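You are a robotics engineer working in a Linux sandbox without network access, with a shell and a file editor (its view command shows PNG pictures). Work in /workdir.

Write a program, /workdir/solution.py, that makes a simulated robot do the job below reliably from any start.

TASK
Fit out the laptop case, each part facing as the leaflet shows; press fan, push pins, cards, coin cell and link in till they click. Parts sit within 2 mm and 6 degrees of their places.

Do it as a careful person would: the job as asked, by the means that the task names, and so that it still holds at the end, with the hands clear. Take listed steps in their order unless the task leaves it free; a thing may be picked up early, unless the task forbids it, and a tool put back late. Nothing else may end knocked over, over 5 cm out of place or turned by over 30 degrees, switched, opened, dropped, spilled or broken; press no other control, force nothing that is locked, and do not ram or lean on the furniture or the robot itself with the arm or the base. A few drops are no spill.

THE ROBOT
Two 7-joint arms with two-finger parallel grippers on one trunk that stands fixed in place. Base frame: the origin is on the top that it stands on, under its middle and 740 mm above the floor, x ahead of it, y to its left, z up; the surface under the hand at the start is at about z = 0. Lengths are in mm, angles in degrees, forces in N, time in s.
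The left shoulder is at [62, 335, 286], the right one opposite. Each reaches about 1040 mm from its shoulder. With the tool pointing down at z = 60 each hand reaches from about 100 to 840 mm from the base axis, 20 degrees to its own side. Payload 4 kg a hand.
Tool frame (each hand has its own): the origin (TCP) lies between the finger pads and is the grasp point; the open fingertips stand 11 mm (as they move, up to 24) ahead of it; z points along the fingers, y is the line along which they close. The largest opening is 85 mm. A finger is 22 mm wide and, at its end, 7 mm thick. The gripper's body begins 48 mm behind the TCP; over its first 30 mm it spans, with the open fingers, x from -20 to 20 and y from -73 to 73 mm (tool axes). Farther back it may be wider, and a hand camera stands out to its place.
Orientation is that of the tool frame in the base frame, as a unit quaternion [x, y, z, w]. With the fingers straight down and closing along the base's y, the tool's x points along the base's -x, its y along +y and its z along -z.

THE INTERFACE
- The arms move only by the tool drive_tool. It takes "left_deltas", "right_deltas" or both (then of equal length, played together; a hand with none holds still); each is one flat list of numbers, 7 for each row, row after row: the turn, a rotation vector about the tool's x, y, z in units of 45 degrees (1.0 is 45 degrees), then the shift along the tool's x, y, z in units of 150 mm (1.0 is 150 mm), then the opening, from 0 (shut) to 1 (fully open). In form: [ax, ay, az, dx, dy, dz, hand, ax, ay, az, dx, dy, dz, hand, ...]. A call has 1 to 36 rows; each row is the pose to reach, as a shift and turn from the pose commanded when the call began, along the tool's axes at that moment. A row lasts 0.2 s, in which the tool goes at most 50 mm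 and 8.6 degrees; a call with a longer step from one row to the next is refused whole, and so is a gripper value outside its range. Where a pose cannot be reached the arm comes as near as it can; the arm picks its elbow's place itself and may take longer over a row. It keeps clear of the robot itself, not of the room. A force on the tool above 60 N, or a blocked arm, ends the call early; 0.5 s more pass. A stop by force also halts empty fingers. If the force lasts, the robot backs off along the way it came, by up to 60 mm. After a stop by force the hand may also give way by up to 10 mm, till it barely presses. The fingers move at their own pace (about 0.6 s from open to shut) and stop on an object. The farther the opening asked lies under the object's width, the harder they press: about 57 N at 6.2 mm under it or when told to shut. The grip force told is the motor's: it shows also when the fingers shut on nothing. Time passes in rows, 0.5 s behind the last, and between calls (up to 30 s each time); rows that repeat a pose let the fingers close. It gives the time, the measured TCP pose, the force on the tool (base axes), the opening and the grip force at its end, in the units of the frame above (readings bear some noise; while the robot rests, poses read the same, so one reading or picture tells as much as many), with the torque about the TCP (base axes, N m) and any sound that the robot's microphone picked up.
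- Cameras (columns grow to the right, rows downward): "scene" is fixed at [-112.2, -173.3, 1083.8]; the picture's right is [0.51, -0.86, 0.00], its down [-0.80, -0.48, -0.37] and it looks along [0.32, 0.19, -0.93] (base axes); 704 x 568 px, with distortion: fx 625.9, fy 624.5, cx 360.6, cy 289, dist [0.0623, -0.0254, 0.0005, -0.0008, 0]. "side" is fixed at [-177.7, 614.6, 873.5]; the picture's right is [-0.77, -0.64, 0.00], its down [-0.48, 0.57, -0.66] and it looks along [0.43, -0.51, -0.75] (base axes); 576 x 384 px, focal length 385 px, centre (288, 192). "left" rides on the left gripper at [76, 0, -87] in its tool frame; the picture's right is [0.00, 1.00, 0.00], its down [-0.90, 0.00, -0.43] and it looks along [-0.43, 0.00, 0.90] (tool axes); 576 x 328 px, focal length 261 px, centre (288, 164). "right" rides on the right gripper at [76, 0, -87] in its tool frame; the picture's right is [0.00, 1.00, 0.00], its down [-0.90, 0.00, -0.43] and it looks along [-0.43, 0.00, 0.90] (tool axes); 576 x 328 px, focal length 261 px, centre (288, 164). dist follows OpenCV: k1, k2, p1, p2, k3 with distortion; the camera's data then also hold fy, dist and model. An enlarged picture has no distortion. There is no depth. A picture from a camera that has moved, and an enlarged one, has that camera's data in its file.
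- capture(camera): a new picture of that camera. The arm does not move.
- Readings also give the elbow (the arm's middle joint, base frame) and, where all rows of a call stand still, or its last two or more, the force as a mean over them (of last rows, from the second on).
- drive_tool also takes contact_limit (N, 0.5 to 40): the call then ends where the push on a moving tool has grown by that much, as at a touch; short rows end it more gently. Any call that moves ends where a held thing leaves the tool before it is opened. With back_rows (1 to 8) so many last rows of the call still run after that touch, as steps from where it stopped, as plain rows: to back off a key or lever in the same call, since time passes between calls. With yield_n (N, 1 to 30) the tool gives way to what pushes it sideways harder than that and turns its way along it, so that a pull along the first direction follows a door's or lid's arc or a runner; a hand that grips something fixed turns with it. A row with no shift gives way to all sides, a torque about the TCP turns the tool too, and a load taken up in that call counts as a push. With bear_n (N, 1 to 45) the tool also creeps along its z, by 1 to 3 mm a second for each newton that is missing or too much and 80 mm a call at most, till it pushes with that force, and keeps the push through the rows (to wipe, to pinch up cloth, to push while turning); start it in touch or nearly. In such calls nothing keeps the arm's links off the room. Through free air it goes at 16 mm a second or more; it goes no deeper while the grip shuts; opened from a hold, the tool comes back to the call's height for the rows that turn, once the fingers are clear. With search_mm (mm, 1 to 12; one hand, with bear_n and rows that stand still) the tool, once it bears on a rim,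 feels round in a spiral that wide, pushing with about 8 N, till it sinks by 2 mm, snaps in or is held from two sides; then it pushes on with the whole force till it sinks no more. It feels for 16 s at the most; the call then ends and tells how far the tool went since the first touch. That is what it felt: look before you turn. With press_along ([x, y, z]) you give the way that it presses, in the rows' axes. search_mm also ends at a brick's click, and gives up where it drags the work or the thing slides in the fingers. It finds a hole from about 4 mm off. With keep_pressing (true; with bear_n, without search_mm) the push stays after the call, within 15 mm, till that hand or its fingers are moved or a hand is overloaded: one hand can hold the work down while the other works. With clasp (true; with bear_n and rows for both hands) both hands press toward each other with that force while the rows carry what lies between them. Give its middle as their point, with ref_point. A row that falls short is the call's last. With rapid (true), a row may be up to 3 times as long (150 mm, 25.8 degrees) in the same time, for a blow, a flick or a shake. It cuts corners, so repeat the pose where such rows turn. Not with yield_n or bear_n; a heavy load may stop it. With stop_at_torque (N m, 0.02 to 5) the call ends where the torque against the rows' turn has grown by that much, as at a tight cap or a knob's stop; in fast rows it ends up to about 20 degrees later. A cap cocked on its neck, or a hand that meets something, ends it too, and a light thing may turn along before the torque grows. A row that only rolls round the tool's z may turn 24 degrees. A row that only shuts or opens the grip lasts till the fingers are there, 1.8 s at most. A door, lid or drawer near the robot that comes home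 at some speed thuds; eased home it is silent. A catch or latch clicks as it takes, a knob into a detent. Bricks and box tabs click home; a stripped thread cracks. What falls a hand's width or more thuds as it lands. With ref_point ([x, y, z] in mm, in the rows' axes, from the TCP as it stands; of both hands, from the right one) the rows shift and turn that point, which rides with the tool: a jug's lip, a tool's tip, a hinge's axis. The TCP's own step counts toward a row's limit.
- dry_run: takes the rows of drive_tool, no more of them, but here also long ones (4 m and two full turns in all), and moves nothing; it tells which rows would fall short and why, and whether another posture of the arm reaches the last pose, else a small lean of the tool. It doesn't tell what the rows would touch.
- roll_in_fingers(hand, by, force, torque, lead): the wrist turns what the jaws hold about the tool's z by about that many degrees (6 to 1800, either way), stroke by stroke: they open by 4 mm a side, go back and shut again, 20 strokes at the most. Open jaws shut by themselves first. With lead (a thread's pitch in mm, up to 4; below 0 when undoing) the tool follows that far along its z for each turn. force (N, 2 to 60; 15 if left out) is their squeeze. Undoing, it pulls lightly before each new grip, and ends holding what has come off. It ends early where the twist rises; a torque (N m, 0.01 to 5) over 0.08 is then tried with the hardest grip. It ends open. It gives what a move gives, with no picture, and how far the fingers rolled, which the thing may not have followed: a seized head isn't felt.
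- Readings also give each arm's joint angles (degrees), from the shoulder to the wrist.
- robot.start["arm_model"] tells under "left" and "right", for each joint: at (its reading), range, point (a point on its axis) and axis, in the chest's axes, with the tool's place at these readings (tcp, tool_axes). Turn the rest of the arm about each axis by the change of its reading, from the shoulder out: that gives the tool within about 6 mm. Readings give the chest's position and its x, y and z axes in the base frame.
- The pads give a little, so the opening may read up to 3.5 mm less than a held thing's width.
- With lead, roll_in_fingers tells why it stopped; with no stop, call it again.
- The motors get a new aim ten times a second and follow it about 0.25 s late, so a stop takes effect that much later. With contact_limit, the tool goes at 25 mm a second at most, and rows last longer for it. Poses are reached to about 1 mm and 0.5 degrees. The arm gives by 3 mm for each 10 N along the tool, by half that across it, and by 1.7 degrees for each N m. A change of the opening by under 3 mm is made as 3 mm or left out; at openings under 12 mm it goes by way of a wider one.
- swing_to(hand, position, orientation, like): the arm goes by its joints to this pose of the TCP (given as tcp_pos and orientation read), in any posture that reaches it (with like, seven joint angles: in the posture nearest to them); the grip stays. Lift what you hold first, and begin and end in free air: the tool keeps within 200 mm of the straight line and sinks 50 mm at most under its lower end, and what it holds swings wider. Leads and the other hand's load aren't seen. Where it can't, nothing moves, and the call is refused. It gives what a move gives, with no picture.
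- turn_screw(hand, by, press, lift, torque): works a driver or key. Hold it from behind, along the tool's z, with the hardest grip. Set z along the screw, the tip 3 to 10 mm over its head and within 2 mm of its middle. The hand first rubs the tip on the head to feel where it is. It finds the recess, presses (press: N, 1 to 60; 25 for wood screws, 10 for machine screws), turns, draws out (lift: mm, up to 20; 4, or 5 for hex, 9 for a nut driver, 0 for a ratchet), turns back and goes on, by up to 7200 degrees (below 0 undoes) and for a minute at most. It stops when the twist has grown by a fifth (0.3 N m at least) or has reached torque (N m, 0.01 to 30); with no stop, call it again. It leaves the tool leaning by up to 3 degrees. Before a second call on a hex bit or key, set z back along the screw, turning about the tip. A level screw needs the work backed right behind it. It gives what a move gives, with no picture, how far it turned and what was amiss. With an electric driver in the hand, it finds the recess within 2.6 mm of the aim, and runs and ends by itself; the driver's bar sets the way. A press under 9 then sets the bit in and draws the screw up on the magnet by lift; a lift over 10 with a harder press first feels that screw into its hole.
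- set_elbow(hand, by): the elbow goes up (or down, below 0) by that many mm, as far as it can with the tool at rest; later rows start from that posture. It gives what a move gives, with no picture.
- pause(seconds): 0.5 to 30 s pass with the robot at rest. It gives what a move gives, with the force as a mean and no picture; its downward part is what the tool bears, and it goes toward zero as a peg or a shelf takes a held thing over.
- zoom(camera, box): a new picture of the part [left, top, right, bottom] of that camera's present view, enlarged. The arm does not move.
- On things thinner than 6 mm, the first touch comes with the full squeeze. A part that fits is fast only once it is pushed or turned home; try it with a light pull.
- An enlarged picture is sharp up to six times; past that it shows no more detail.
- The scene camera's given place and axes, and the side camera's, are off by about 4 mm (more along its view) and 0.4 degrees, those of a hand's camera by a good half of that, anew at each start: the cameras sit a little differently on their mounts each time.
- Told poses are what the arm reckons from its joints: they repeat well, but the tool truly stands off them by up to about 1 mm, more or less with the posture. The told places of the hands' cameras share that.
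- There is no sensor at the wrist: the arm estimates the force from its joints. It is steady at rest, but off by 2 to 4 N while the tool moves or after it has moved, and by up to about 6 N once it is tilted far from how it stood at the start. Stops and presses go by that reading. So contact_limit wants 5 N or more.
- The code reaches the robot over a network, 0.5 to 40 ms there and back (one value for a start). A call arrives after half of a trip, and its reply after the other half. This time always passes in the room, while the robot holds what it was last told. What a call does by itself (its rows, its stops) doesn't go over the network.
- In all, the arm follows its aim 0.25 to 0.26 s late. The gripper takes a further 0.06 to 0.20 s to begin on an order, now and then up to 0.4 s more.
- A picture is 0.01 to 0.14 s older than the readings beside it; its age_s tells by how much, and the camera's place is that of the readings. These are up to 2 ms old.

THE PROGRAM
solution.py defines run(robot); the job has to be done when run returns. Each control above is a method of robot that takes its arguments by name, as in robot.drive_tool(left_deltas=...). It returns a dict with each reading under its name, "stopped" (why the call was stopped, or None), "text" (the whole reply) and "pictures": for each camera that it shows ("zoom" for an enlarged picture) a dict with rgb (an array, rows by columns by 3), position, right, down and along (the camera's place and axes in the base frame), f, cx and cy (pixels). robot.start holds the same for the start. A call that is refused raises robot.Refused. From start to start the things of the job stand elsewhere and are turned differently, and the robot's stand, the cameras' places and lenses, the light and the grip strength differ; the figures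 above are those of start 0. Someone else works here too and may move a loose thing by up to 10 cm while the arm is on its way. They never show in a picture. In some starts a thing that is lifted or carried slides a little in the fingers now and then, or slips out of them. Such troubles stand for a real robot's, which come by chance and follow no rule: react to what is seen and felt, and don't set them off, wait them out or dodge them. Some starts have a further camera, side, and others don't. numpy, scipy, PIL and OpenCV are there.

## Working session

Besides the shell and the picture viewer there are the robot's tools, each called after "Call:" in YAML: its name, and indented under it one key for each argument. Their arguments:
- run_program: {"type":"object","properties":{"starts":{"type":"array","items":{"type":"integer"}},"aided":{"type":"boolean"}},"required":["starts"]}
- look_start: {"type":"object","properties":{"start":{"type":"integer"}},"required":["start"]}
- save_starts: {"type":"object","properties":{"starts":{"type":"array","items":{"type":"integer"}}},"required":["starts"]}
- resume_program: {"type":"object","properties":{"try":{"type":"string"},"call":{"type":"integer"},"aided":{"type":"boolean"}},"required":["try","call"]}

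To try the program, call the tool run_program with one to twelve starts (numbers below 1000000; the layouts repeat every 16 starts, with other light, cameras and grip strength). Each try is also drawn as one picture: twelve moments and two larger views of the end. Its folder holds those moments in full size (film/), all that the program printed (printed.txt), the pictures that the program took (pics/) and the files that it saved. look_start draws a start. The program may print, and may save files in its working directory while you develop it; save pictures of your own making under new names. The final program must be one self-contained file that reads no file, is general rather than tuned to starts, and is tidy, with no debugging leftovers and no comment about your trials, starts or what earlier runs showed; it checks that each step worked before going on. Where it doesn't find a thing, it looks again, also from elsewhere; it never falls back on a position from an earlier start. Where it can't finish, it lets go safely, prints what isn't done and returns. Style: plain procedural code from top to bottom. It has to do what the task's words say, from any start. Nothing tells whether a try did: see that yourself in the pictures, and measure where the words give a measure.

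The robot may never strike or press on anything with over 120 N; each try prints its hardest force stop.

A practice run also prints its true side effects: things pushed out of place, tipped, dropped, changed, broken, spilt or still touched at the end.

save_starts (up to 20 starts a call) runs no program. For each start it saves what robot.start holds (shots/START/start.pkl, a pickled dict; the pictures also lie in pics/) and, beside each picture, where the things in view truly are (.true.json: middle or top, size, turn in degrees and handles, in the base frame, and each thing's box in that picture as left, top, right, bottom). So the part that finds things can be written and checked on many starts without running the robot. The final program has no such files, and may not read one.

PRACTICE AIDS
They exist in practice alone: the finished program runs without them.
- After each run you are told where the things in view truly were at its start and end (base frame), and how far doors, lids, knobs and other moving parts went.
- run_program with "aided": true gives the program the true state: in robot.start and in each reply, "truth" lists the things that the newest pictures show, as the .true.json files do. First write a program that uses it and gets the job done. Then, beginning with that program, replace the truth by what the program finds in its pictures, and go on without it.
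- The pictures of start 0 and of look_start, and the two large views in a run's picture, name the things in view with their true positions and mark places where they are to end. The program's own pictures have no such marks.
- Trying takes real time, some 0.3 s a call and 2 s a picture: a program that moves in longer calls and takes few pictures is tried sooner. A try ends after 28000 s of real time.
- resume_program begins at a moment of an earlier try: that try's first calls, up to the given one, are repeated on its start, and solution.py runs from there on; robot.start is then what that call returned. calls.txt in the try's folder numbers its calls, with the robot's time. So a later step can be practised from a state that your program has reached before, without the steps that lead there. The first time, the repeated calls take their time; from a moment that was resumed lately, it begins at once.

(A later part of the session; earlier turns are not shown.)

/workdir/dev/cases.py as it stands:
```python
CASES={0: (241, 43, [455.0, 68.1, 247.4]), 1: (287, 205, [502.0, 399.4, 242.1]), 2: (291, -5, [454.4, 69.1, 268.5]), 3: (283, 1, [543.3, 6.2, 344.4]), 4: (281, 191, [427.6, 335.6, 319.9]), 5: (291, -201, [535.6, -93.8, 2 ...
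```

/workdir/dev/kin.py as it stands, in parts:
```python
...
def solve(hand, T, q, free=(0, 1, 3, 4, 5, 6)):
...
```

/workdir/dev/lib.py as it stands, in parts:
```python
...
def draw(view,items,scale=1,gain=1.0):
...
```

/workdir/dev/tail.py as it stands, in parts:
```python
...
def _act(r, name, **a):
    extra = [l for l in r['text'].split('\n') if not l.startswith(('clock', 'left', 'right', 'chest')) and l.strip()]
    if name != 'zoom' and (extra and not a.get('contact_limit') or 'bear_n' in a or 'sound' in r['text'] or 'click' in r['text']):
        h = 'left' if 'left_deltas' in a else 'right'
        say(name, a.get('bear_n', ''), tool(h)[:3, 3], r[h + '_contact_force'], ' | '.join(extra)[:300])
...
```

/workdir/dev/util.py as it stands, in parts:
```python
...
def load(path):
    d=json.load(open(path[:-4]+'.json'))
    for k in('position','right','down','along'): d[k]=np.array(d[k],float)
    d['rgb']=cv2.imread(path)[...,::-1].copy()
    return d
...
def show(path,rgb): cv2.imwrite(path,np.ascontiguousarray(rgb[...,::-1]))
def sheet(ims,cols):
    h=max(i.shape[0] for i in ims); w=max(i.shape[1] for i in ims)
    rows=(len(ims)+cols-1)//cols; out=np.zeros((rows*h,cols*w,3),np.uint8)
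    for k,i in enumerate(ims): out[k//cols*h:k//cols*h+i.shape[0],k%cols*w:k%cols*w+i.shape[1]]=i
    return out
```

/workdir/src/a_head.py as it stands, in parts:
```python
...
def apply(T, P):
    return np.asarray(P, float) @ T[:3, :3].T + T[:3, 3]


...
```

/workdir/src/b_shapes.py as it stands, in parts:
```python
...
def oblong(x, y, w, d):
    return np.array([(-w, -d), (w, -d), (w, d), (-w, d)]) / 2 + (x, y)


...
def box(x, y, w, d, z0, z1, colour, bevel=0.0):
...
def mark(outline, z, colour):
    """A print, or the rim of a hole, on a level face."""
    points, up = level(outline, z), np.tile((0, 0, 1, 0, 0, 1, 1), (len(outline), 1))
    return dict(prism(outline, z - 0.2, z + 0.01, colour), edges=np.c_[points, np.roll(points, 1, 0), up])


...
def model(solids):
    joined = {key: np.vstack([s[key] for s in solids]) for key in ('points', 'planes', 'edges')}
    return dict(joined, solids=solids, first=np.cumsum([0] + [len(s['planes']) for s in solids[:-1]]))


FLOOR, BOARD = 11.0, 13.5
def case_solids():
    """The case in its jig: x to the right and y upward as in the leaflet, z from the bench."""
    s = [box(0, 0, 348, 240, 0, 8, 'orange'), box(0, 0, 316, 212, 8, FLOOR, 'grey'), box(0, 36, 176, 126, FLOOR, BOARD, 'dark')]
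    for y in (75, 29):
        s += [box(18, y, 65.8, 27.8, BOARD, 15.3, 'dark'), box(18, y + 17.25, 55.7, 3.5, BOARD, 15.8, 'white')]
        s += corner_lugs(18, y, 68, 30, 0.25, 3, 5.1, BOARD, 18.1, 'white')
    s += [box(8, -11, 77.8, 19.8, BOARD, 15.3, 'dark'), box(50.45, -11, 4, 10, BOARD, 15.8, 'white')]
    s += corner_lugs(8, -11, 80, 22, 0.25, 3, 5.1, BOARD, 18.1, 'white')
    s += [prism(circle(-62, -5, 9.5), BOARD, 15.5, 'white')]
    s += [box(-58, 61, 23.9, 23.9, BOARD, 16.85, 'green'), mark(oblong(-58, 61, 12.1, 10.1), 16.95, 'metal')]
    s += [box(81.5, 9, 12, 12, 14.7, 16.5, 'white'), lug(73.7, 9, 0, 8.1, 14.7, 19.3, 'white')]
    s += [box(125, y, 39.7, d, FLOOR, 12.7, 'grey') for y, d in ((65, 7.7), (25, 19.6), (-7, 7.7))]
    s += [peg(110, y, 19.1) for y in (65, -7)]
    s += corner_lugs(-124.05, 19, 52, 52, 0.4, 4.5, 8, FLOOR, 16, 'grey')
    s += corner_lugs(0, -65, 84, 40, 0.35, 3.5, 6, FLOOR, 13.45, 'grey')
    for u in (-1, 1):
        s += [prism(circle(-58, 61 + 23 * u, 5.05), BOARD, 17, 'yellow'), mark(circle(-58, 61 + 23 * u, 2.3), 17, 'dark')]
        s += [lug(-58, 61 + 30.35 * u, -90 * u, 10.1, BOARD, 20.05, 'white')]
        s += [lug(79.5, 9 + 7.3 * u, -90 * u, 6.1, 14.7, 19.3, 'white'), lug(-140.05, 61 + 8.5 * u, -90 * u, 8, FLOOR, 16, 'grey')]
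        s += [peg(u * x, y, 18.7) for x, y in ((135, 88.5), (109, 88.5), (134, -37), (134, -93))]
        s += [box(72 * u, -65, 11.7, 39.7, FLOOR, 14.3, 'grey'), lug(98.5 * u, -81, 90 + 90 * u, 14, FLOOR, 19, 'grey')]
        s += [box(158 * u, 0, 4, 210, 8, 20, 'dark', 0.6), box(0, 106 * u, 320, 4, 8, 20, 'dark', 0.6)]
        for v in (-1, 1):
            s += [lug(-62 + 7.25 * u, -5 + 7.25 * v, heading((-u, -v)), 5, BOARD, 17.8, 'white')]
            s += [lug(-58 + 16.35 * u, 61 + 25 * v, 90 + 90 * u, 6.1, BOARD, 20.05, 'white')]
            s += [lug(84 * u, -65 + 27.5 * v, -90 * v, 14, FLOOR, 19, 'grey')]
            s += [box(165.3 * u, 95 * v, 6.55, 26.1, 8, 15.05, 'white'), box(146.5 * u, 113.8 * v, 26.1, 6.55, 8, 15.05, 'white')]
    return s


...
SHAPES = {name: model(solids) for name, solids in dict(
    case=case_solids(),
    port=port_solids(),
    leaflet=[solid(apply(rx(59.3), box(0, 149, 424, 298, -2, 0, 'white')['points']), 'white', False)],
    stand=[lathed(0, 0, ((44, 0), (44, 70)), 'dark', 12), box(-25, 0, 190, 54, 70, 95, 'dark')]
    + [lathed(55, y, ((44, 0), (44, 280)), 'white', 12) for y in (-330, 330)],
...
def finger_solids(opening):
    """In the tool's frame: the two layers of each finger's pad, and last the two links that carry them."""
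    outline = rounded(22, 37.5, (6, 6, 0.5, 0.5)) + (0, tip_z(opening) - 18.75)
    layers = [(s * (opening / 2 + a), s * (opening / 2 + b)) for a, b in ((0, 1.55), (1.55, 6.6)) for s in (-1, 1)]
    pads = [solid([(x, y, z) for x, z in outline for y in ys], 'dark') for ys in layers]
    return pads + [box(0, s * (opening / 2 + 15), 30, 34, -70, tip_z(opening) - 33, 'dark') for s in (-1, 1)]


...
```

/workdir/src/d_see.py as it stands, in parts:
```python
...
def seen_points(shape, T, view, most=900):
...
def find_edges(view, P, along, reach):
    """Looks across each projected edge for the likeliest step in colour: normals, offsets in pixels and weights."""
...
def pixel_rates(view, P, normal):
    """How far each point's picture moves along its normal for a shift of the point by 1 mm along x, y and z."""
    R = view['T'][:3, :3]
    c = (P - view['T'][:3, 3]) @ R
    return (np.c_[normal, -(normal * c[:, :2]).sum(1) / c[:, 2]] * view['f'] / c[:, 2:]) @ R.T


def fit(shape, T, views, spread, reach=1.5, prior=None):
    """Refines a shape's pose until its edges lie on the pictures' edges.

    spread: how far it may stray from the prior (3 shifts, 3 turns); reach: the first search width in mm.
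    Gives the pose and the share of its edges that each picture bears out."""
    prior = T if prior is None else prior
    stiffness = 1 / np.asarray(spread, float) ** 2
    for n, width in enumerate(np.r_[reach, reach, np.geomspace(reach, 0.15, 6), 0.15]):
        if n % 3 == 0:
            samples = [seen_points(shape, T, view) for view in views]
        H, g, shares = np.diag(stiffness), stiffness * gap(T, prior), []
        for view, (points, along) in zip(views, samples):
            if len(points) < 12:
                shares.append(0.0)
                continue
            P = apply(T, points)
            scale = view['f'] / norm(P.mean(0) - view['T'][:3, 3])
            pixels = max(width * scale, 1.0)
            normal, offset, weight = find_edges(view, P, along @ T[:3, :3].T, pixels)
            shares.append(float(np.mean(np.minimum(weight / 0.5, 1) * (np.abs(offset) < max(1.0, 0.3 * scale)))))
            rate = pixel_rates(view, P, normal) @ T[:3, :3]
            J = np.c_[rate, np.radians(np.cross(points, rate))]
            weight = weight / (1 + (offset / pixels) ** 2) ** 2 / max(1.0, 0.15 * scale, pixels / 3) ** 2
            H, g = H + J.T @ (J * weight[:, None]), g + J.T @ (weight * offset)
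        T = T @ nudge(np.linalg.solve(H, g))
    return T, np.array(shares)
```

```bash
cd /workdir; grep -v "stops so far: 1, the hardest at 60 N$" runs/013_start13/printed.txt | sed 's/  */ /g; s/\[ /[/g' | cut -c1-170 | grep -v "^\[[0-9]*\] case \[" | head -150
```

```text
[30] fix left [1.02 1.1 -1.02 -0. -0.01 -0.19]
[46] fix right [0.32 -1.78 -2.66 -0.22 0.19 -0.24]
[122] seek battery 0.96(340,133,9)
[122] seek sink 0.49(251,141,18)
[122] seek touchpad 0.92(442,-466,5)
[122] seek port 0.82(419,-602,7)
[122] seek storage 0.93(245,-466,13)
[122] seek speaker 0.97(149,237,2) 0.95(147,181,13)
[122] seek memory 0.93(371,-460,13) 0.93(307,-458,5)
[122] seek fan 0.94(243,59,10)
[122] seek link 0.78(261,-584,13)
[122] seek hinge 0.94(109,85,2) 0.88(164,80,1)
[122] seek radio 0.60(322,-553,0)
[122] seek coin 0.86(321,-616,12)
[122] seek pin 1.00(121,-581,5) 0.91(442,-710,18) 0.50(11,-323,21) 0.48(345,15,20)
[122] ====== 0 speaker
[164] locate speaker 0.79 [145.35 179.4 12.98 0.33 0.34 -95.42] moved [1.77 -1.14 -0.26]
[164] PLAN speaker right tilt 0.0 cost 0.19 
[167] lower short -0.24 lat [-0.76 -0.28] F [2.9, 0.8, 3.1] False
[170] picked 22.0 16.7
[174] inhand speaker [-0.44 -0.06 -0.04 -0.24 -0.5 0.02] [0.85]
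[178] lower short 0.86 lat [0.2 -0.2] F [1.7, 0.2, 5.8] False
[185] CHECK [0.14 -0.29 1.74 -0.19 0.14 0.24] [0.97 0.89]
[185] ====== 1 speaker
[188] act FAILED swing_to was refused: it found no way there; nothing moved
[188] choose FAILED swing_to was refused: it found no way there; nothing moved
[188] step failed swing_to was refused: it found no way there; nothing moved
[189] ====== 2 hinge
[203] locate hinge 0.89 [160.51 82.39 13.73 -0.02 -0.08 -95.37] moved [-2.57 -4.1 12.99]
[203] PLAN hinge right tilt 15.0 cost 1.88 
[208] lower short -0.52 lat [-0.46 0.28] F [3.0, 0.3, 2.9] False
[211] picked 40.0 17.2
[216] inhand hinge [0.71 0.5 -0.58 3.39 0.09 -0.88] [0.82]
[217] inhand hinge [-0.08 -0.45 0.04 -0.1 -0.15 -0.23] [0.74]
[219] lower short 0.21 lat [0.13 -0.31] F [4.8, 0.6, 2.5] False
[226] CHECK [0.28 -0.01 0.94 1.86 -0.62 0.25] [0.76 0.75]
[226] ====== 3 hinge
[244] locate hinge 0.86 [106.28 88.76 13.52 -1.4 1.5 -95.4 ] moved [-3.5 -2.98 11.78]
[244] PLAN hinge right tilt 8.0 cost 6.52 
[248] lower short 0.09 lat [-0.09 -0.08] F [0.3, 0.3, 2.2] False
[251] picked 40.0 17.0
[259] inhand hinge [-0.34 -1.05 -0.23 -1.06 0.43 0.37] [0.6]
[262] lower short 0.61 lat [-0.13 0.18] F [1.5, -1.2, 6.1] False
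[270] CHECK [0.78 0.79 1.32 -2.29 0.27 -0.34] [0.88 0.84]
[270] ====== 4 port
[276] locate port 0.78 [417.43 -601.77 12.7 0.43 0.22 -90.02] moved [-0.45 -0.96 5.46]
[276] PLAN port right tilt 0.0 cost 0.59 
[281] lower short 0.46 lat [-0.03 -0.03] F [1.9, 1.1, 2.4] False
[284] picked 43.9 17.6
[289] inhand port [-0.41 -0.55 0.01 0.19 0.35 0.29] [0.74]
[291] lower short 0.93 lat [0.32 0.62] F [2.4, -0.4, 2.8] False
[299] CHECK [0.03 0.21 0.3 0.3 -0. 0.46] [0.73 0.8 ]
[299] ====== 5 touchpad
[308] locate touchpad 0.93 [441.46 -468. 12.75 0.19 0.71 -90.06] moved [1.44 -0.68 7.34]
[308] PLAN touchpad right tilt 15.0 cost 3.62 
[312] lower short -0.21 lat [-0.25 -0.9 ] F [1.4, 1.6, 1.5] False
[315] picked 40.0 17.0
[321] inhand touchpad [0.09 1.06 0.04 -0.01 0.5 0.31] [0.96]
[324] lower short -0.13 lat [-0.37 -0.37] F [1.8, 1.9, -0.6] False
[344] CHECK [-0.27 -0.11 -0.45 -1.31 0.06 -0.07] [0.91 0.9 ]
[344] ====== 6 fan
[362] locate fan 0.69 [242.14 57.42 13.73 0.45 0.59 -95.46] moved [1.47 -1.12 3.66]
[362] PLAN fan right tilt 0.0 cost 0.06 
[367] lower short 0.25 lat [-0.08 -0.4 ] F [3.1, 1.2, 2.6] False
[370] picked 52.0 16.8
[374] inhand fan [0.62 0. -0.13 0.28 -0.46 0.05] [0.71]
[376] lower short 0.79 lat [-0.15 -0.02] F [1.9, -0.8, 4.9] False
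[383] CHECK [-0.45 -0.25 1.68 -0.01 0.77 0.14] [0.87 0.92]
[389] lower short 1.09 lat [-0.09 -0.18] F [1.5, 2.5, 5.3] False
[391] drive_tool 15 [304.8 -76.9 45.2] [1.5, 1.4, 13.4] 
[393] drive_tool 25 [304.7 -77. 43.8] [-1.8, -1.9, 25.6] heard: snap
[395] drive_tool 35 [304.7 -77. 43.7] [-3.2, -3.5, 35.5] 
[397] drive_tool 45 [304.7 -76.9 43.7] [-4.4, -4.9, 45.5] 
[404] CHECK [-0.1 0.06 0.38 0.43 0.73 0.1 ] [0.91 0.94]
[404] ====== 7 sink
[409] locate sink 0.66 [249.86 138.67 15.86 0.82 1.33 -95.49] moved [2.93 -1.24 -1.51]
[409] PLAN sink right tilt 1.69 cost 0.05 
[414] lower short 0.15 lat [0.09 -0.14] F [1.5, 0.9, 2.1] False
[417] picked 10.0 27.6
[421] inhand sink [0.1 0.12 0.29 -0.43 -1.03 0.04] [0.77]
[424] lower short 0.72 lat [-0.07 -0.11] F [2.7, 1.2, 2.1] False
[431] CHECK [-0.29 -0.33 0.46 -0.08 0.58 -0.19] [0.9 0.88]
[431] ====== 8 pin
[447] locate pin 0.93 [440.58 -713.68 6.53 0.31 0.01 173.5 ] moved [2.06 3.7 -11.6 ]
[447] PLAN pin right tilt 8.0 cost 2.49 
[452] lower short -0.42 lat [-0.15 0.23] F [1.5, 1.2, 1.0] False
[454] picked 10.8 22.7
[471] inhand pin [-1.44 0.71 -2.88 0.02 -1.39 0.31] [0.58]
[472] inhand pin [0.34 0.49 -0.3 0. -0.38 0.18] [0.81]
[475] lower short 1.72 lat [0.13 0.15] F [2.8, 2.1, 4.0] False
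[486] CHECK [-4.79 0.04 -0.21 0.03 -1.04 11.09] [0.4 0.25]
[491] lower short 2.4 lat [0.82 0.58] F [2.6, 1.4, 6.1] False
[493] drive_tool 15 [373.3 -142.4 52.9] [4.0, -0.2, 13.1] 
[495] drive_tool 25 [374.3 -142.7 52. ] [3.4, -2.9, 25.9] 
[497] drive_tool 35 [375.8 -142.2 43.4] [3.9, -3.4, 34.5] 
[500] drive_tool 45 [375.8 -142.2 43.4] [1.8, -4.6, 44.6] 
[507] CHECK [-1.18 -0.01 0.15 0.04 4.53 2.89] [0.35 0.41]
[507] ====== 9 pin
[518] locate pin 0.91 [122.46 -581.98 5.66 -0.09 0.09 93.64] moved [-0.7 -1.28 0.23]
[518] PLAN pin right tilt 15.0 cost 12.57 stage
[523] lower short 0.24 lat [0.79 0.24] F [1.7, 1.0, 2.3] False
[526] picked 10.8 23.9
[539] lower short -0.14 lat [0.2 0.12] F [3.2, 1.6, 0.3] False
[560] locate pin 0.83 [112.96 -152.94 6.88 0.76 0.32 -134.29] moved [-0.46 -0.09 1.38]
[560] PLAN pin left tilt 8.0 cost 2.4 
[564] lower short 0.12 lat [-0.19 -0.61] F [0.3, 0.1, -1.4] False
[567] picked 10.8 24.5
[581] inhand pin [-1.51 -0.3 -2.89 -0. -0.14 -0.12] [0.81]
[582] inhand pin [-0.45 -0.3 -0.2 0.01 -1.59 -0.09] [0.73]
[583] inhand pin [-1.95 -0.32 -2.43 -0.01 0.1 -0.12] [0.68]
[584] inhand pin [-0.32 -0.13 0.23 -0.01 -2.59 -0. ] [0.77]
[588] lower short 1.85 lat [0.25 -0.44] F [1.5, -2.9, 3.3] False
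[601] CHECK [2.73 1.24 -0.51 -0.05 0.88 -0.79] [1. 0.31]
[608] lower short 9.0 lat [-0.18 -0.99] F [0.9, -0.2, 2.5] True
[611] drive_tool 15 [323.4 -146.1 59.4] [-0.9, -0.5, 14.1] 
[612] drive_tool 25 [323.8 -147.6 49.7] [0.0, -0.5, 0.3] stops so far: 1, the hardest at 60 N | stopped in row 7 (left hand): the force on the tool passed its limit at 60
[624] CHECK [-3.17 1.55 0.13 -0.07 0.13 -13.07] [0.19 0.39]
[624] ====== 10 memory
[640] locate memory 0.95 [371.25 -460.59 12.36 0.28 -0.45 -90.04] moved [0.52 0.01 -1.11]
[640] PLAN memory right tilt 0.0 cost 1.73 
[644] lower short 0.41 lat [-0.15 0.09] F [2.3, 1.1, 3.0] False
[647] picked 30.0 16.4
[651] inhand memory [1.51 0.05 0.66 0.06 -0.95 -0.26] [0.8]
[653] inhand memory [-0.46 -0.18 0.47 -0. 0.48 -0.09] [0.83]
[655] lower short -0.6 lat [-0.13 -0.02] F [2.0, -0.7, 3.6] False
[662] CHECK [-0.02 -0.16 0.13 -0.95 -0.18 0.22] [0.95 0.93]
[668] lower short 0.5 lat [0.35 -0.23] F [0.8, 0.6, 2.5] False
[684] CHECK [0.28 -0.16 -0.85 -1.19 -0.35 -0.09] [0.94 0.95]
[684] ====== 11 memory
[692] locate memory 0.91 [307.07 -460.57 12.63 0.61 0.6 89.94] moved [-2.49 0.33 7.97]
[706] locate memory 0.95 [308.38 -460.21 12.98 0.74 0.74 89.96] moved [0.37 -1.31 0.36]
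[706] PLAN memory right tilt 0.0 cost 1.93 
[709] lower short -0.02 lat [0.22 -0.09] F [1.4, 1.0, 3.2] False
[712] picked 30.0 17.9
[716] swing_to [335.4 -376.6 65.1] [1.0, 1.0, 0.8] stops so far: 1, the hardest at 60 N | stopped (right hand): the held thing left the tool; the commanded pose is now th
[716] step failed stopped on the way
[717] ====== 12 coin
[725] locate coin 0.95 [321.57 -615.95 13.2 -1.89 0.49 -89.8 ] moved [-0.1 0.79 1.37]
[725] PLAN coin right tilt 0.0 cost 0.29 
[728] lower short 0.14 lat [-0.22 -0.85] F [1.4, -1.1, 1.2] False
[731] pick FAILED the grip did not take
[731] step failed the grip did not take
[732] ====== 13 storage
[746] locate storage 0.97 [245.1 -465.34 12.38 -0.36 -0.03 -90.07] moved [-0.75 -0.31 -1.03]
[746] PLAN storage left tilt 22.0 cost 3.4 
[749] lower short 0.52 lat [0.6 -0.21] F [1.5, -2.3, 2.6] False
[752] picked 22.0 17.2
[759] inhand storage [0.33 -0.07 0.08 0.12 1.38 -0.27] [0.89]
[760] inhand storage [-0.2 -0.02 -0.11 0.07 0.3 -0.03] [0.91]
[763] lower short 2.28 lat [0.36 0.01] F [1.6, -3.4, 3.8] False
```

View /workdir/runs/013_start13/film.png

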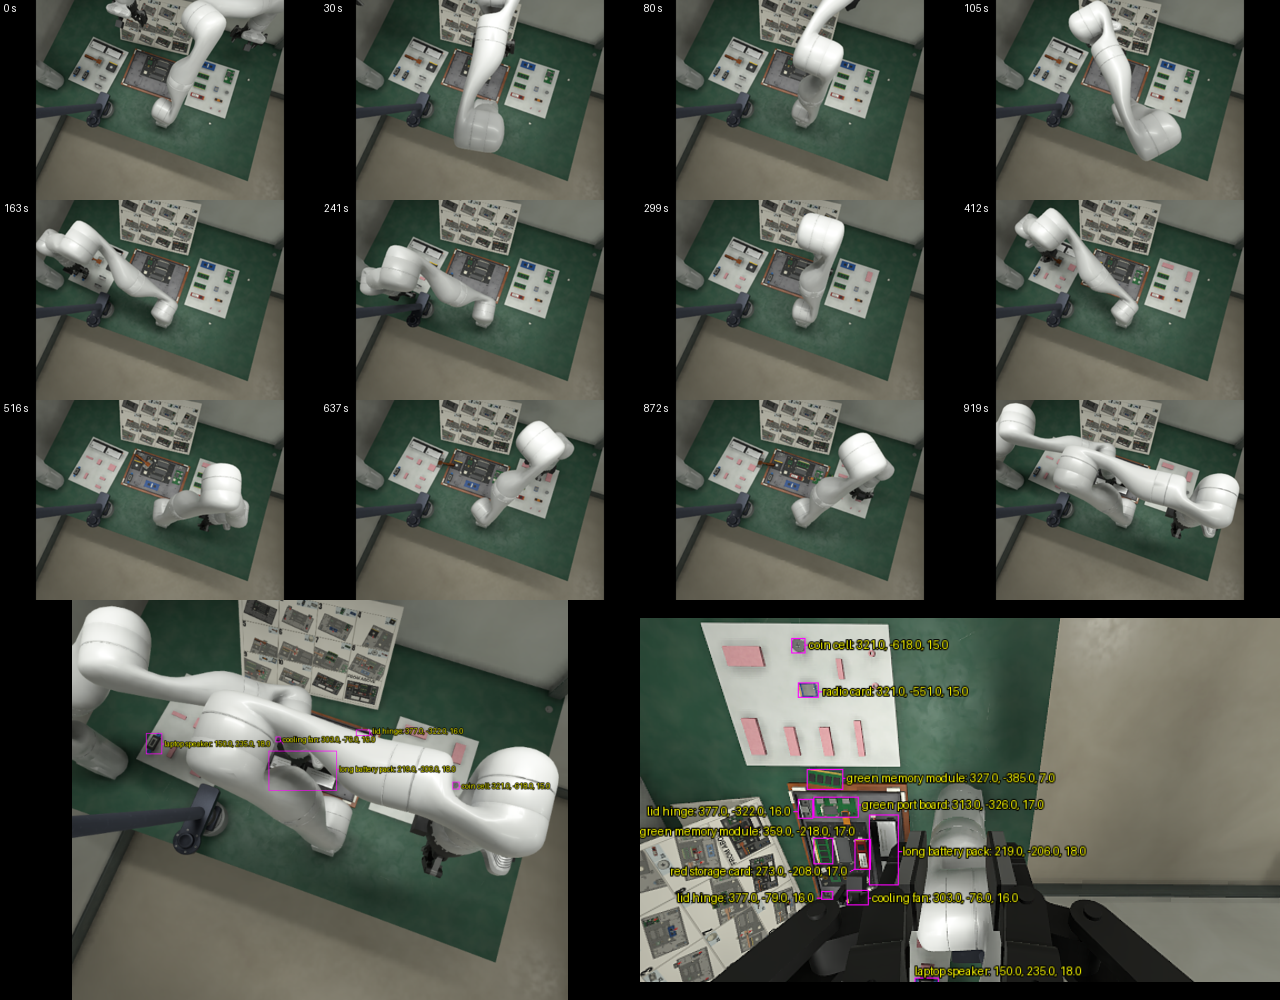

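```bash
cd /workdir; sed -i "s/'clock', 'left', 'right', 'chest')/'clock', 'left', 'right', 'chest', 'stops so')/" dev/tail.py
cat > dev/pl.sh <<'E'
#!/bin/bash
sed 's/stops so far: [0-9]*, the hardest at [0-9]* N//; s/  */ /g; s/\[ /[/g' /workdir/runs/$1/printed.txt | grep -v "^\[[0-9]*\] \(swing_to\|drive_tool\) \[.*\] *$" | cut -c1-${2:-190}
E
chmod +x dev/pl.sh; dev/pl.sh 013_start13 | sed -n '/====== 10/,/====== 11/p;/====== 13/,/====== 16/p' | grep -v locate; dev/pl.sh 013_start13 | grep " case \[" | cut -d' ' -f3- | head -12; sed -n '/^.*swing_to/p' runs/013_start13/calls.txt | head -3 | cut -c1-300; ls runs/013_start13 | grep -i "pin\|case" | tr '\n' ' '
```

```text
[624] ====== 10 memory
[640] PLAN memory right tilt 0.0 cost 1.73 
[644] lower short 0.41 lat [-0.15 0.09] F [2.3, 1.1, 3.0] False
[647] picked 30.0 16.4
[651] inhand memory [1.51 0.05 0.66 0.06 -0.95 -0.26] [0.8]
[651] case [-0.51 -1.43 0.25 0.03 0.03 0.05] [0.7]
[653] inhand memory [-0.46 -0.18 0.47 -0. 0.48 -0.09] [0.83]
[653] case [-0.61 -1.41 0.25 0.03 0.04 0.06] [0.69]
[655] lower short -0.6 lat [-0.13 -0.02] F [2.0, -0.7, 3.6] False
[662] case [-0.63 -1.1 0.32 0.29 -0.03 0.06] [0.79 0.72]
[662] CHECK [-0.02 -0.16 0.13 -0.95 -0.18 0.22] [0.95 0.93]
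[668] lower short 0.5 lat [0.35 -0.23] F [0.8, 0.6, 2.5] False
[670] drive_tool 15 [360.7 -219.1 43.7] [-1.7, -0.3, 15.8] 
[673] drive_tool 25 [360.8 -219.1 43.6] [-3.2, -0.9, 23.8] 
[675] drive_tool 35 [360.8 -219.1 43.4] [-3.9, -1.2, 33.8] 
[677] drive_tool 45 [360.4 -219.4 42.4] [-6.5, -5.3, 44.7] heard: snap | 
[684] case [-0.8 -0.8 0.58 0.25 0.04 0.12] [0.82 0.74]
[684] CHECK [0.28 -0.16 -0.85 -1.19 -0.35 -0.09] [0.94 0.95]
[684] ====== 11 memory
[732] ====== 13 storage
[746] PLAN storage left tilt 22.0 cost 3.4 
[749] lower short 0.52 lat [0.6 -0.21] F [1.5, -2.3, 2.6] False
[752] picked 22.0 17.2
[759] inhand storage [0.33 -0.07 0.08 0.12 1.38 -0.27] [0.89]
[759] case [-1.53 -0.64 -1.68 0.22 0.06 -0.02] [0.72]
[760] inhand storage [-0.2 -0.02 -0.11 0.07 0.3 -0.03] [0.91]
[760] case [-1.51 -0.56 -1.74 0.22 0.05 0. ] [0.74]
[763] lower short 2.28 lat [0.36 0.01] F [1.6, -3.4, 3.8] False
[771] case [-1.7 -0.35 -0.98 0.39 -0.01 0.17] [0.71 0.7 ]
[771] CHECK [0.1 0.21 2.11 -0.29 0.14 -0.07] [0.97 0.9 ]
[776] lower short 0.3 lat [0.13 -0.38] F [1.4, -1.0, 3.4] False
[778] drive_tool 15 [274.4 -209.4 43.5] [-0.4, 3.8, 15.4] 
[780] drive_tool 25 [274.2 -209.3 43.5] [-1.3, 5.9, 23.5] 
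[782] drive_tool 35 [274. -209.3 42.2] [-3.1, 11.9, 34.5] heard: snap | 
[784] drive_tool 45 [274. -209.5 42.1] [-4.6, 15.8, 44.5] 
[791] case [-1.25 -0.52 -0.98 0.32 -0.03 0.11] [0.74 0.68]
[791] CHECK [0.33 -0.15 0.79 0.04 0.76 -0.02] [1. 0.84]
[791] ====== 14 link
[805] PLAN link right tilt 8.63 cost 1.88 
[808] lower short 0.15 lat [-0.09 0.34] F [1.6, 0.2, 1.9] False
[811] picked 14.0 19.4
[818] inhand link [-1.05 0.85 -2.68 -0.12 1.94 -0.74] [0.59]
[818] case [-0.28 0.7 0.51 -0.01 0.02 0.09] [0.79]
[820] inhand link [0.31 0.61 0.37 -0.35 -0.07 1.11] [0.7]
[820] case [-0.35 0.74 0.65 -0.01 0.02 0.06] [0.81]
[823] lower short 0.61 lat [-0.28 0.12] F [1.6, 1.1, 2.7] False
[842] case [0.65 -0.56 0.09 0.22 -0.02 0.14] [0.91 0.86]
[842] CHECK [0.27 -0.49 1.82 -7.19 -0.74 -0.01] [0.77 0.83]
[847] lower short 1.2 lat [0.28 -0.74] F [0.8, -1.1, 1.2] False
[849] drive_tool 15 [294.8 -297.2 46.4] [-1.7, 5.9, 15.0] heard: snap | 
[851] drive_tool 25 [294.8 -297.2 46.3] [-3.4, 10.9, 25.0] 
[854] drive_tool 35 [294.8 -297.3 46.1] [-5.2, 15.9, 35.2] 
[856] drive_tool 45 [294.8 -297.3 46. ] [-6.9, 20.9, 44.9] 
[862] case [0.74 -0.52 0.04 0.21 -0.02 0.16] [0.92 0.86]
[862] CHECK [-0.06 0.04 1. 0.12 -0.39 -0.41] [0.92 0.97]
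[862] ====== 15 radio
[876] PLAN radio right tilt 8.0 cost 1.84 
[880] lower short -0.52 lat [0. 0.6] F [1.9, 1.9, 0.5] False
[881] drive_tool [316.8 -553.2 40.9] [2.0, 1.8, 0.5] | stopped in row 3 (right hand): the held thing left the tool; the commanded pose is now the measured one
[882] pick FAILED the grip did not take
[882] step failed the grip did not take
[884] ====== 16 battery
[285.28 -200.74 -0.01 0. -0. -90.1 ] leaflet [-72. 160. 0. -0. 0. 6.] {'left': array([230.56, 228.65, 222.12], dtype=float32), 'right': array([225.12, 218.93, 201.87], dtype=float
[-0.5 -1.32 -0.36 0.03 -0.09 -0.28] [0.68]
[-0.64 -0.9 -0.9 0.04 -0.04 -0.27] [0.48 0.61]
[-0.07 -0.33 0.18 0.01 -0.07 -0.04] [0.88]
[-0.08 -0.25 0.22 -0. -0.09 -0. ] [0.86]
[0.08 -0.29 0.8 -0.03 0.01 0.06] [0.77 0.79]
[-1.5 -0.27 -1.11 0.01 0.05 -0.32] [0.6]
[-0.81 -1.24 0.17 -0.03 0.09 0.23] [0.8 0.76]
[-1.03 -0.78 -0.01 -0.07 0.12 0.06] [0.74]
[-0.82 -0.39 0.39 0.01 0.22 -0.02] [0.84 0.65]
[-0.17 0.19 0.31 -0.1 0.13 0.05] [0.72]
[0.64 -0.59 0.08 0.08 -0.07 0.07] [0.62 0.92]
3 10.7 s swing_to
4 17.8 s swing_to
5 22.2 s swing_to
o004_case.png o005_case.png o009_case.png o011_case.png o012_case.png o016_case.png o017_case.png o021_case.png o022_case.png o026_case.png o027_case.png o031_case.png o032_case.png o033_case.png o037_case.png o038_case.png o039_loc_pin.png o040_loc_pin.png o041_hand_pin.png o042_case.png o043_hand_pin.png o044_case.png o045_case.png o046_case.png o047_loc_pin.png o048_loc_pin.png o049_loc_pin.png o050_loc_pin.png o051_hand_pin.png o052_case.png o053_hand_pin.png o054_case.png o055_hand_pin.png o056_case.png o057_hand_pin.png o058_case.png o059_case.png o060_case.png o064_case.png o066_case.png o067_case.png o068_case.png o078_case.png o080_case.png o081_case.png o082_case.png o086_case.png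 o088_case.png o089_case.png o090_case.png o096_case.png o098_case.png o099_case.png 
```

```bash
cd /workdir; cat > dev/sh.py <<'E'
import sys,glob,cv2; sys.path.insert(0,'/workdir/dev')
from util import sheet
ims=[cv2.imread(glob.glob(f'/workdir/runs/{sys.argv[1]}/o{int(n):03d}_*.png')[0]) for n in sys.argv[2].split(',')]
cv2.imwrite('/tmp/a.png',sheet(ims,int(sys.argv[3]) if len(sys.argv)>3 else 2))
E
python3 dev/sh.py 013_start13 41,44,45,51,58,59
```

```text
(no output)
```

View /tmp/a.png

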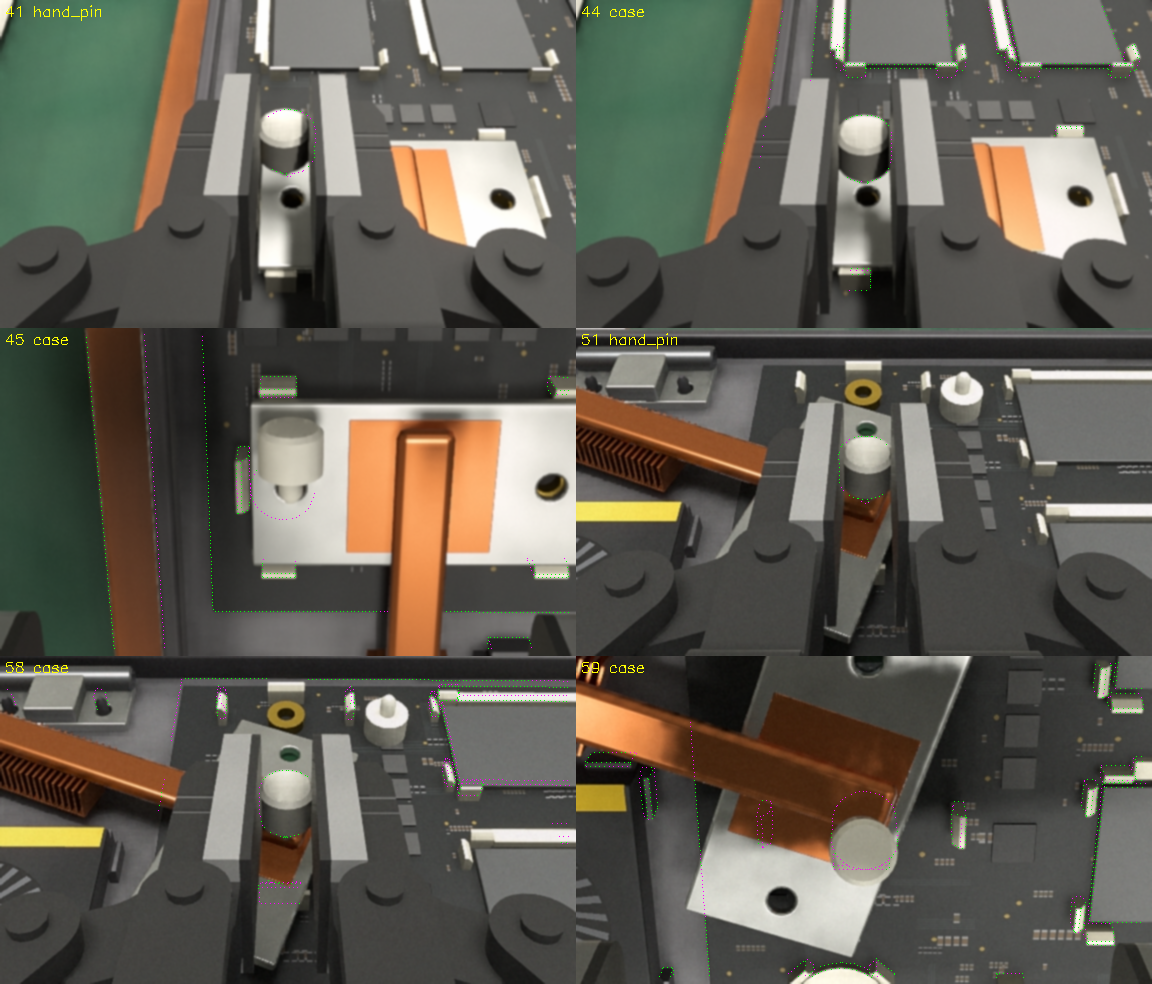

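```bash
cd /workdir; ls runs/013_start13 | grep "coin\|radio\|link\|battery" | tr '\n' ' '; python3 dev/sh.py 013_start13 4,5,96,99,31,22
```

```text
o073_loc_coin.png o074_loc_coin.png o083_loc_link.png o084_loc_link.png o085_hand_link.png o087_hand_link.png o091_loc_radio.png o092_loc_radio.png o093_loc_battery.png o094_loc_battery.png o095_hand_battery.png o097_hand_battery.png 
```

View /tmp/a.png

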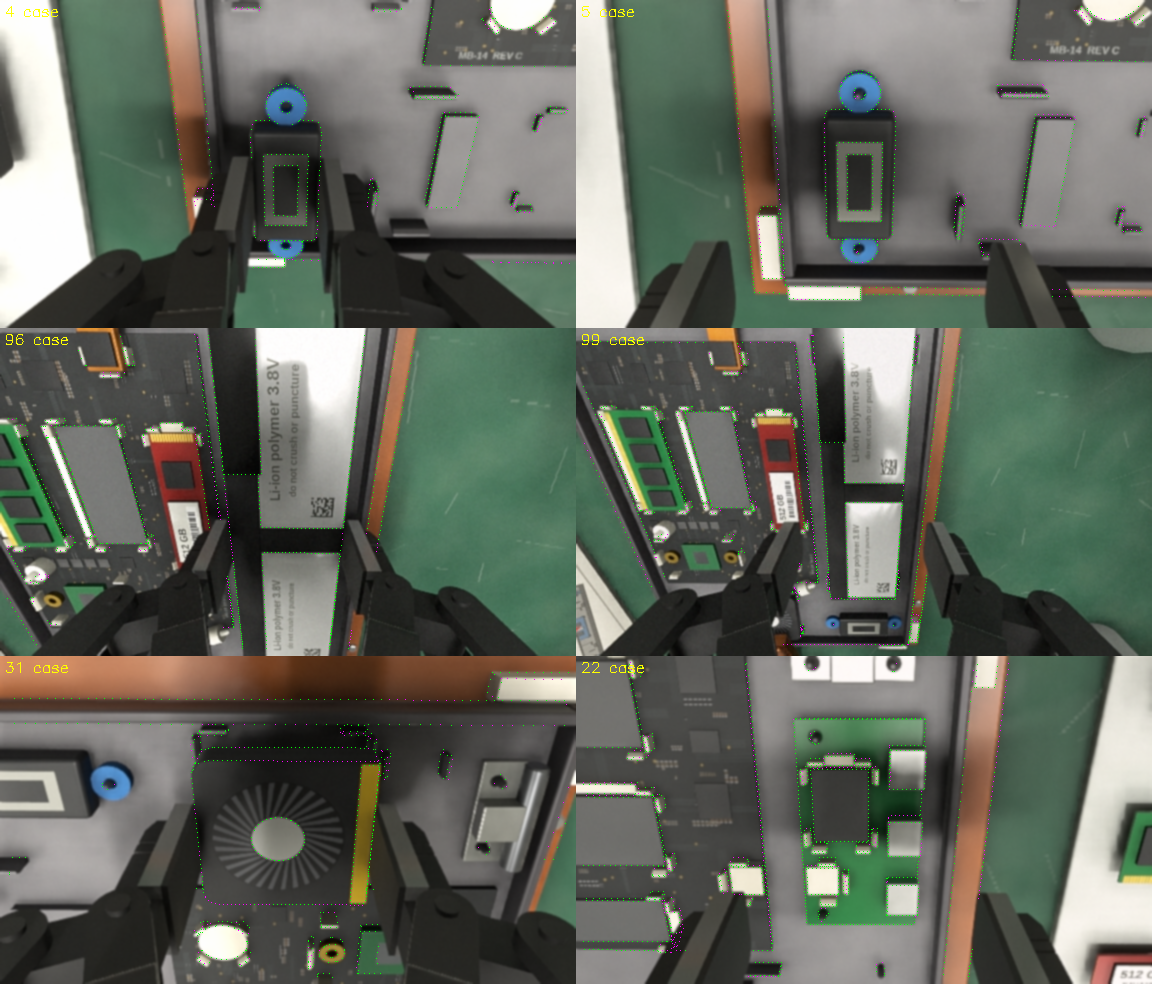

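```bash
cd /workdir; cat >> dev/lib.py <<'E'
def records(run,tag=None):
    out=[]
    for r in pickle.load(open(f'/workdir/runs/{run}/log.pkl','rb')):
        if tag and r['tag'] not in tag: continue
        for v in r['views']:
            v['rgb']=np.float32(v['rgb'])
            v['blockers']=[(SHAPES[n] if n!='fingers' else model(finger_solids(v.get('width',v['opening']))),T) for n,T in v['blockers']]
        out.append(r)
    return out
E
cat > dev/edges.py <<'E'
exec(open('/workdir/dev/lib.py').read())
def study(items,minlen,reach=1.2):
    G={}
    for shape,T,v in items:
        p,a=seen_points(shape,T,v,3000)
        if len(p)<5: continue
        P=apply(T,p); sc=v['f']/norm(P.mean(0)-v['T'][:3,3]); n,off,w=find_edges(v,P,a@T[:3,:3].T,reach*sc); rate=pixel_rates(v,P,n)@T[:3,:3]
        ax=np.abs(a).argmax(1); ok=(np.abs(a).max(1)>.999)&(w>.4)&(ax<2)
        loc={}
        for i in np.flatnonzero(ok): loc.setdefault((ax[i],round(p[i,1-ax[i]],1),round(p[i,2],1)),[]).append((rate[i,1-ax[i]],rate[i,2],off[i]))
        for k,l in loc.items():
            if len(l)>=minlen:
                l=np.array(l); s=norm(l[:,:2],axis=1)*np.sign(l[:,0]); G.setdefault(k,[]).append(np.median(l/s[:,None],0))
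    for k in sorted(G):
        l=np.array(G[k])
        if len(l)<2: continue
        w=np.ones(len(l))
        for _ in range(5):
            d=np.linalg.solve((l[:,:2].T*w)@l[:,:2]+np.eye(2)*.05,(l[:,:2].T*w)@l[:,2]); r=l[:,2]-l[:,:2]@d; w=1/(1+(r/.2)**2)
        if np.abs(l[:,2]).mean()>.2: print('yx'[k[0]],k[1],'z',k[2],'n',len(l),'d',d,'res',np.median(np.abs(r)).round(2),'ang',np.degrees(np.arcsin(l[:,1])).min().round(),np.degrees(np.arcsin(l[:,1])).max().round())
if __name__=='__main__':
    C=SHAPES['case']; inner=model([s for s in C['solids'] if np.abs(s['points'][:,0]).max()<155 and np.abs(s['points'][:,1]).max()<103])
    items=[]
    for run in sys.argv[1:]:
      for r in records(run,['case']):
        for v in r['views']: v['blockers']=[b for b in v['blockers'] if b[0] is not C]
        T,s=fit(inner,r['r'],r['views'],(2,2,2,.15,.15,.3),1)
        if s.min()>.65: items+=[(C,T,v) for v in r['views']]
    print(len(items)); study(items,18)
E
python3 dev/edges.py 013_start13
```

```text
55
y -120.0 z 8.0 n 13 d [ 1.48 -0.07] res 0.08 ang -39.0 -16.0
y -108.0 z 19.4 n 14 d [ 1.51 -0.  ] res 0.12 ang -38.0 -14.0
y -1.1 z 13.5 n 7 d [ 0.05 -0.08] res 0.08 ang -32.0 -18.0
y 15.1 z 13.5 n 11 d [ 0.45 -0.91] res 0.12 ang 8.0 34.0
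y 42.9 z 13.5 n 6 d [-0.43  0.24] res 0.05 ang -15.0 -10.0
y 44.5 z 13.5 n 10 d [ 0.82 -0.93] res 0.25 ang 16.0 43.0
y 48.0 z 13.5 n 6 d [-0.3   0.28] res 0.09 ang -13.0 -9.0
y 61.1 z 13.5 n 9 d [ 0.49 -0.37] res 0.16 ang 20.0 47.0
y 61.1 z 15.3 n 6 d [-0.68  0.83] res 0.08 ang 26.0 47.0
y 90.5 z 13.5 n 4 d [0.35 0.02] res 0.04 ang 4.0 5.0
y 90.5 z 15.8 n 4 d [0.22 0.01] res 0.07 ang 4.0 5.0
y 108.0 z 19.4 n 18 d [0.23 0.02] res 0.1 ang 1.0 42.0
y 110.5 z 8.0 n 2 d [ 0.02 -0.21] res 0.41 ang 2.0 10.0
y 120.0 z 8.0 n 17 d [-0.02  0.19] res 0.15 ang -16.0 33.0
x -174.0 z 8.0 n 7 d [0.36 0.22] res 0.21 ang -20.0 -12.0
x -160.0 z 19.4 n 7 d [-0.05  0.14] res 0.11 ang -16.0 -8.0
x -17.4 z 18.1 n 3 d [0.13 0.23] res 0.21 ang 13.0 44.0
x -14.9 z 13.5 n 11 d [ 0.59 -0.43] res 0.05 ang 12.0 43.0
x 50.9 z 13.5 n 6 d [-0.39  0.05] res 0.07 ang -25.0 -6.0
x 160.0 z 19.4 n 4 d [ 0.23 -0.14] res 0.13 ang 11.0 25.0
x 162.0 z 15.0 n 2 d [-0.48 -0.16] res 0.08 ang 12.0 14.0
x 168.6 z 15.0 n 2 d [-0.44 -0.17] res 0.07 ang 14.0 16.0
x 174.0 z 8.0 n 5 d [-0.69 -0.03] res 0.04 ang 15.0 27.0
```

```bash
cd /workdir; python3 - <<'E'
s=open('src/b_shapes.py').read()
s=s.replace("box(0, 0, 348, 240, 0, 8, 'orange')","box(0, 1, 347.3, 238, 0, 8, 'orange')")
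s=s.replace("box(0, 0, 316, 212, 8, FLOOR, 'grey')","box(0, 1, 316, 210, 8, FLOOR, 'grey')")
s=s.replace("box(158 * u, 0, 4, 210, 8, 20, 'dark', 0.6), box(0, 106 * u, 320, 4, 8, 20, 'dark', 0.6)","box(158 * u, 1, 4, 208, 8, 20, 'dark', 0.6), box(0, 1 + 105 * u, 320, 4, 8, 20, 'dark', 0.6)")
s=s.replace("box(165.3 * u, 95 * v,","box(165.1 * u, 1 + 94 * v,").replace("box(146.5 * u, 113.8 * v,","box(146.5 * u, 1 + 112.8 * v,")
s=s.replace("box(18, y, 65.8, 27.8, BOARD, 15.3, 'dark')","mark(oblong(18, y, 65.8, 27.8), 15.3, 'dark')").replace("box(8, -11, 77.8, 19.8, BOARD, 15.3, 'dark')","mark(oblong(8, -11, 77.8, 19.8), 15.3, 'dark')")
open('src/b_shapes.py','w').write(s)
s=open('src/d_see.py').read()
s=s.replace("""            weight = weight / (1 + (offset / pixels) ** 2) ** 2 / max(1.0, 0.15 * scale, pixels / 3) ** 2
""","""            weight = weight / (1 + (offset / pixels) ** 2) ** 2
            weight = weight * min(1.0, 20 / (weight.sum() + 1e-9)) / max(0.7, 0.2 * scale) ** 2
""")
open('src/d_see.py','w').write(s)
E
sed -i 's/study(items,18)/study(items,14,2)/' dev/edges.py; python3 dev/edges.py 013_start13 | grep -E "^(y|x) -?1[0-9][0-9]"
cat > dev/v6.py <<'E'
exec(open('/workdir/dev/lib.py').read())
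R=records(sys.argv[1],['case'])
r=R[int(sys.argv[2])]; v=r['views'][-1]
ims=[]
for r,(x0,y0) in [(R[1],(150,200)),(R[1],(100,20))]:
    v=r['views'][-1]; T,_=fit(SHAPES['case'],r['r'],r['views'],(2,2,2,.15,.15,.3),1)
    im=draw(v,[(SHAPES['case'],T)],4,1.6); ims.append(im[y0*4:y0*4+500,x0*4:x0*4+800])
show('/tmp/a.png',sheet(ims,2))
E
python3 dev/v6.py 013_start13 1
```

```text
y -118.0 z 8.0 n 14 d [-0.37  0.44] res 0.2 ang -46.0 -15.0
y -115.1 z 15.0 n 2 d [-0.53  0.45] res 0.02 ang -39.0 -18.0
y -106.0 z 19.4 n 15 d [-0.45  0.27] res 0.09 ang -38.0 -13.0
y 108.0 z 19.4 n 21 d [ 0.28 -0.  ] res 0.1 ang 2.0 42.0
y 110.5 z 8.0 n 2 d [0.41 0.25] res 0.25 ang 2.0 10.0
x -173.6 z 8.0 n 7 d [0.04 0.28] res 0.26 ang -19.0 -12.0
x -168.4 z 15.0 n 6 d [-0.05  0.35] res 0.2 ang -18.0 -11.0
x -161.8 z 15.0 n 6 d [-0.   0.3] res 0.24 ang -16.0 -9.0
x -160.0 z 19.4 n 7 d [-0.07  0.1 ] res 0.2 ang -16.0 -8.0
x -156.0 z 19.4 n 4 d [-0.32  0.36] res 0.07 ang 4.0 22.0
x 160.0 z 19.4 n 5 d [ 0.21 -0.11] res 0.12 ang 11.0 25.0
x 161.8 z 15.0 n 2 d [-0.3  -0.12] res 0.08 ang 12.0 14.0
x 168.4 z 15.0 n 2 d [-0.27 -0.13] res 0.08 ang 13.0 16.0
x 173.6 z 8.0 n 5 d [-0.39  0.13] res 0.01 ang 14.0 27.0
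```

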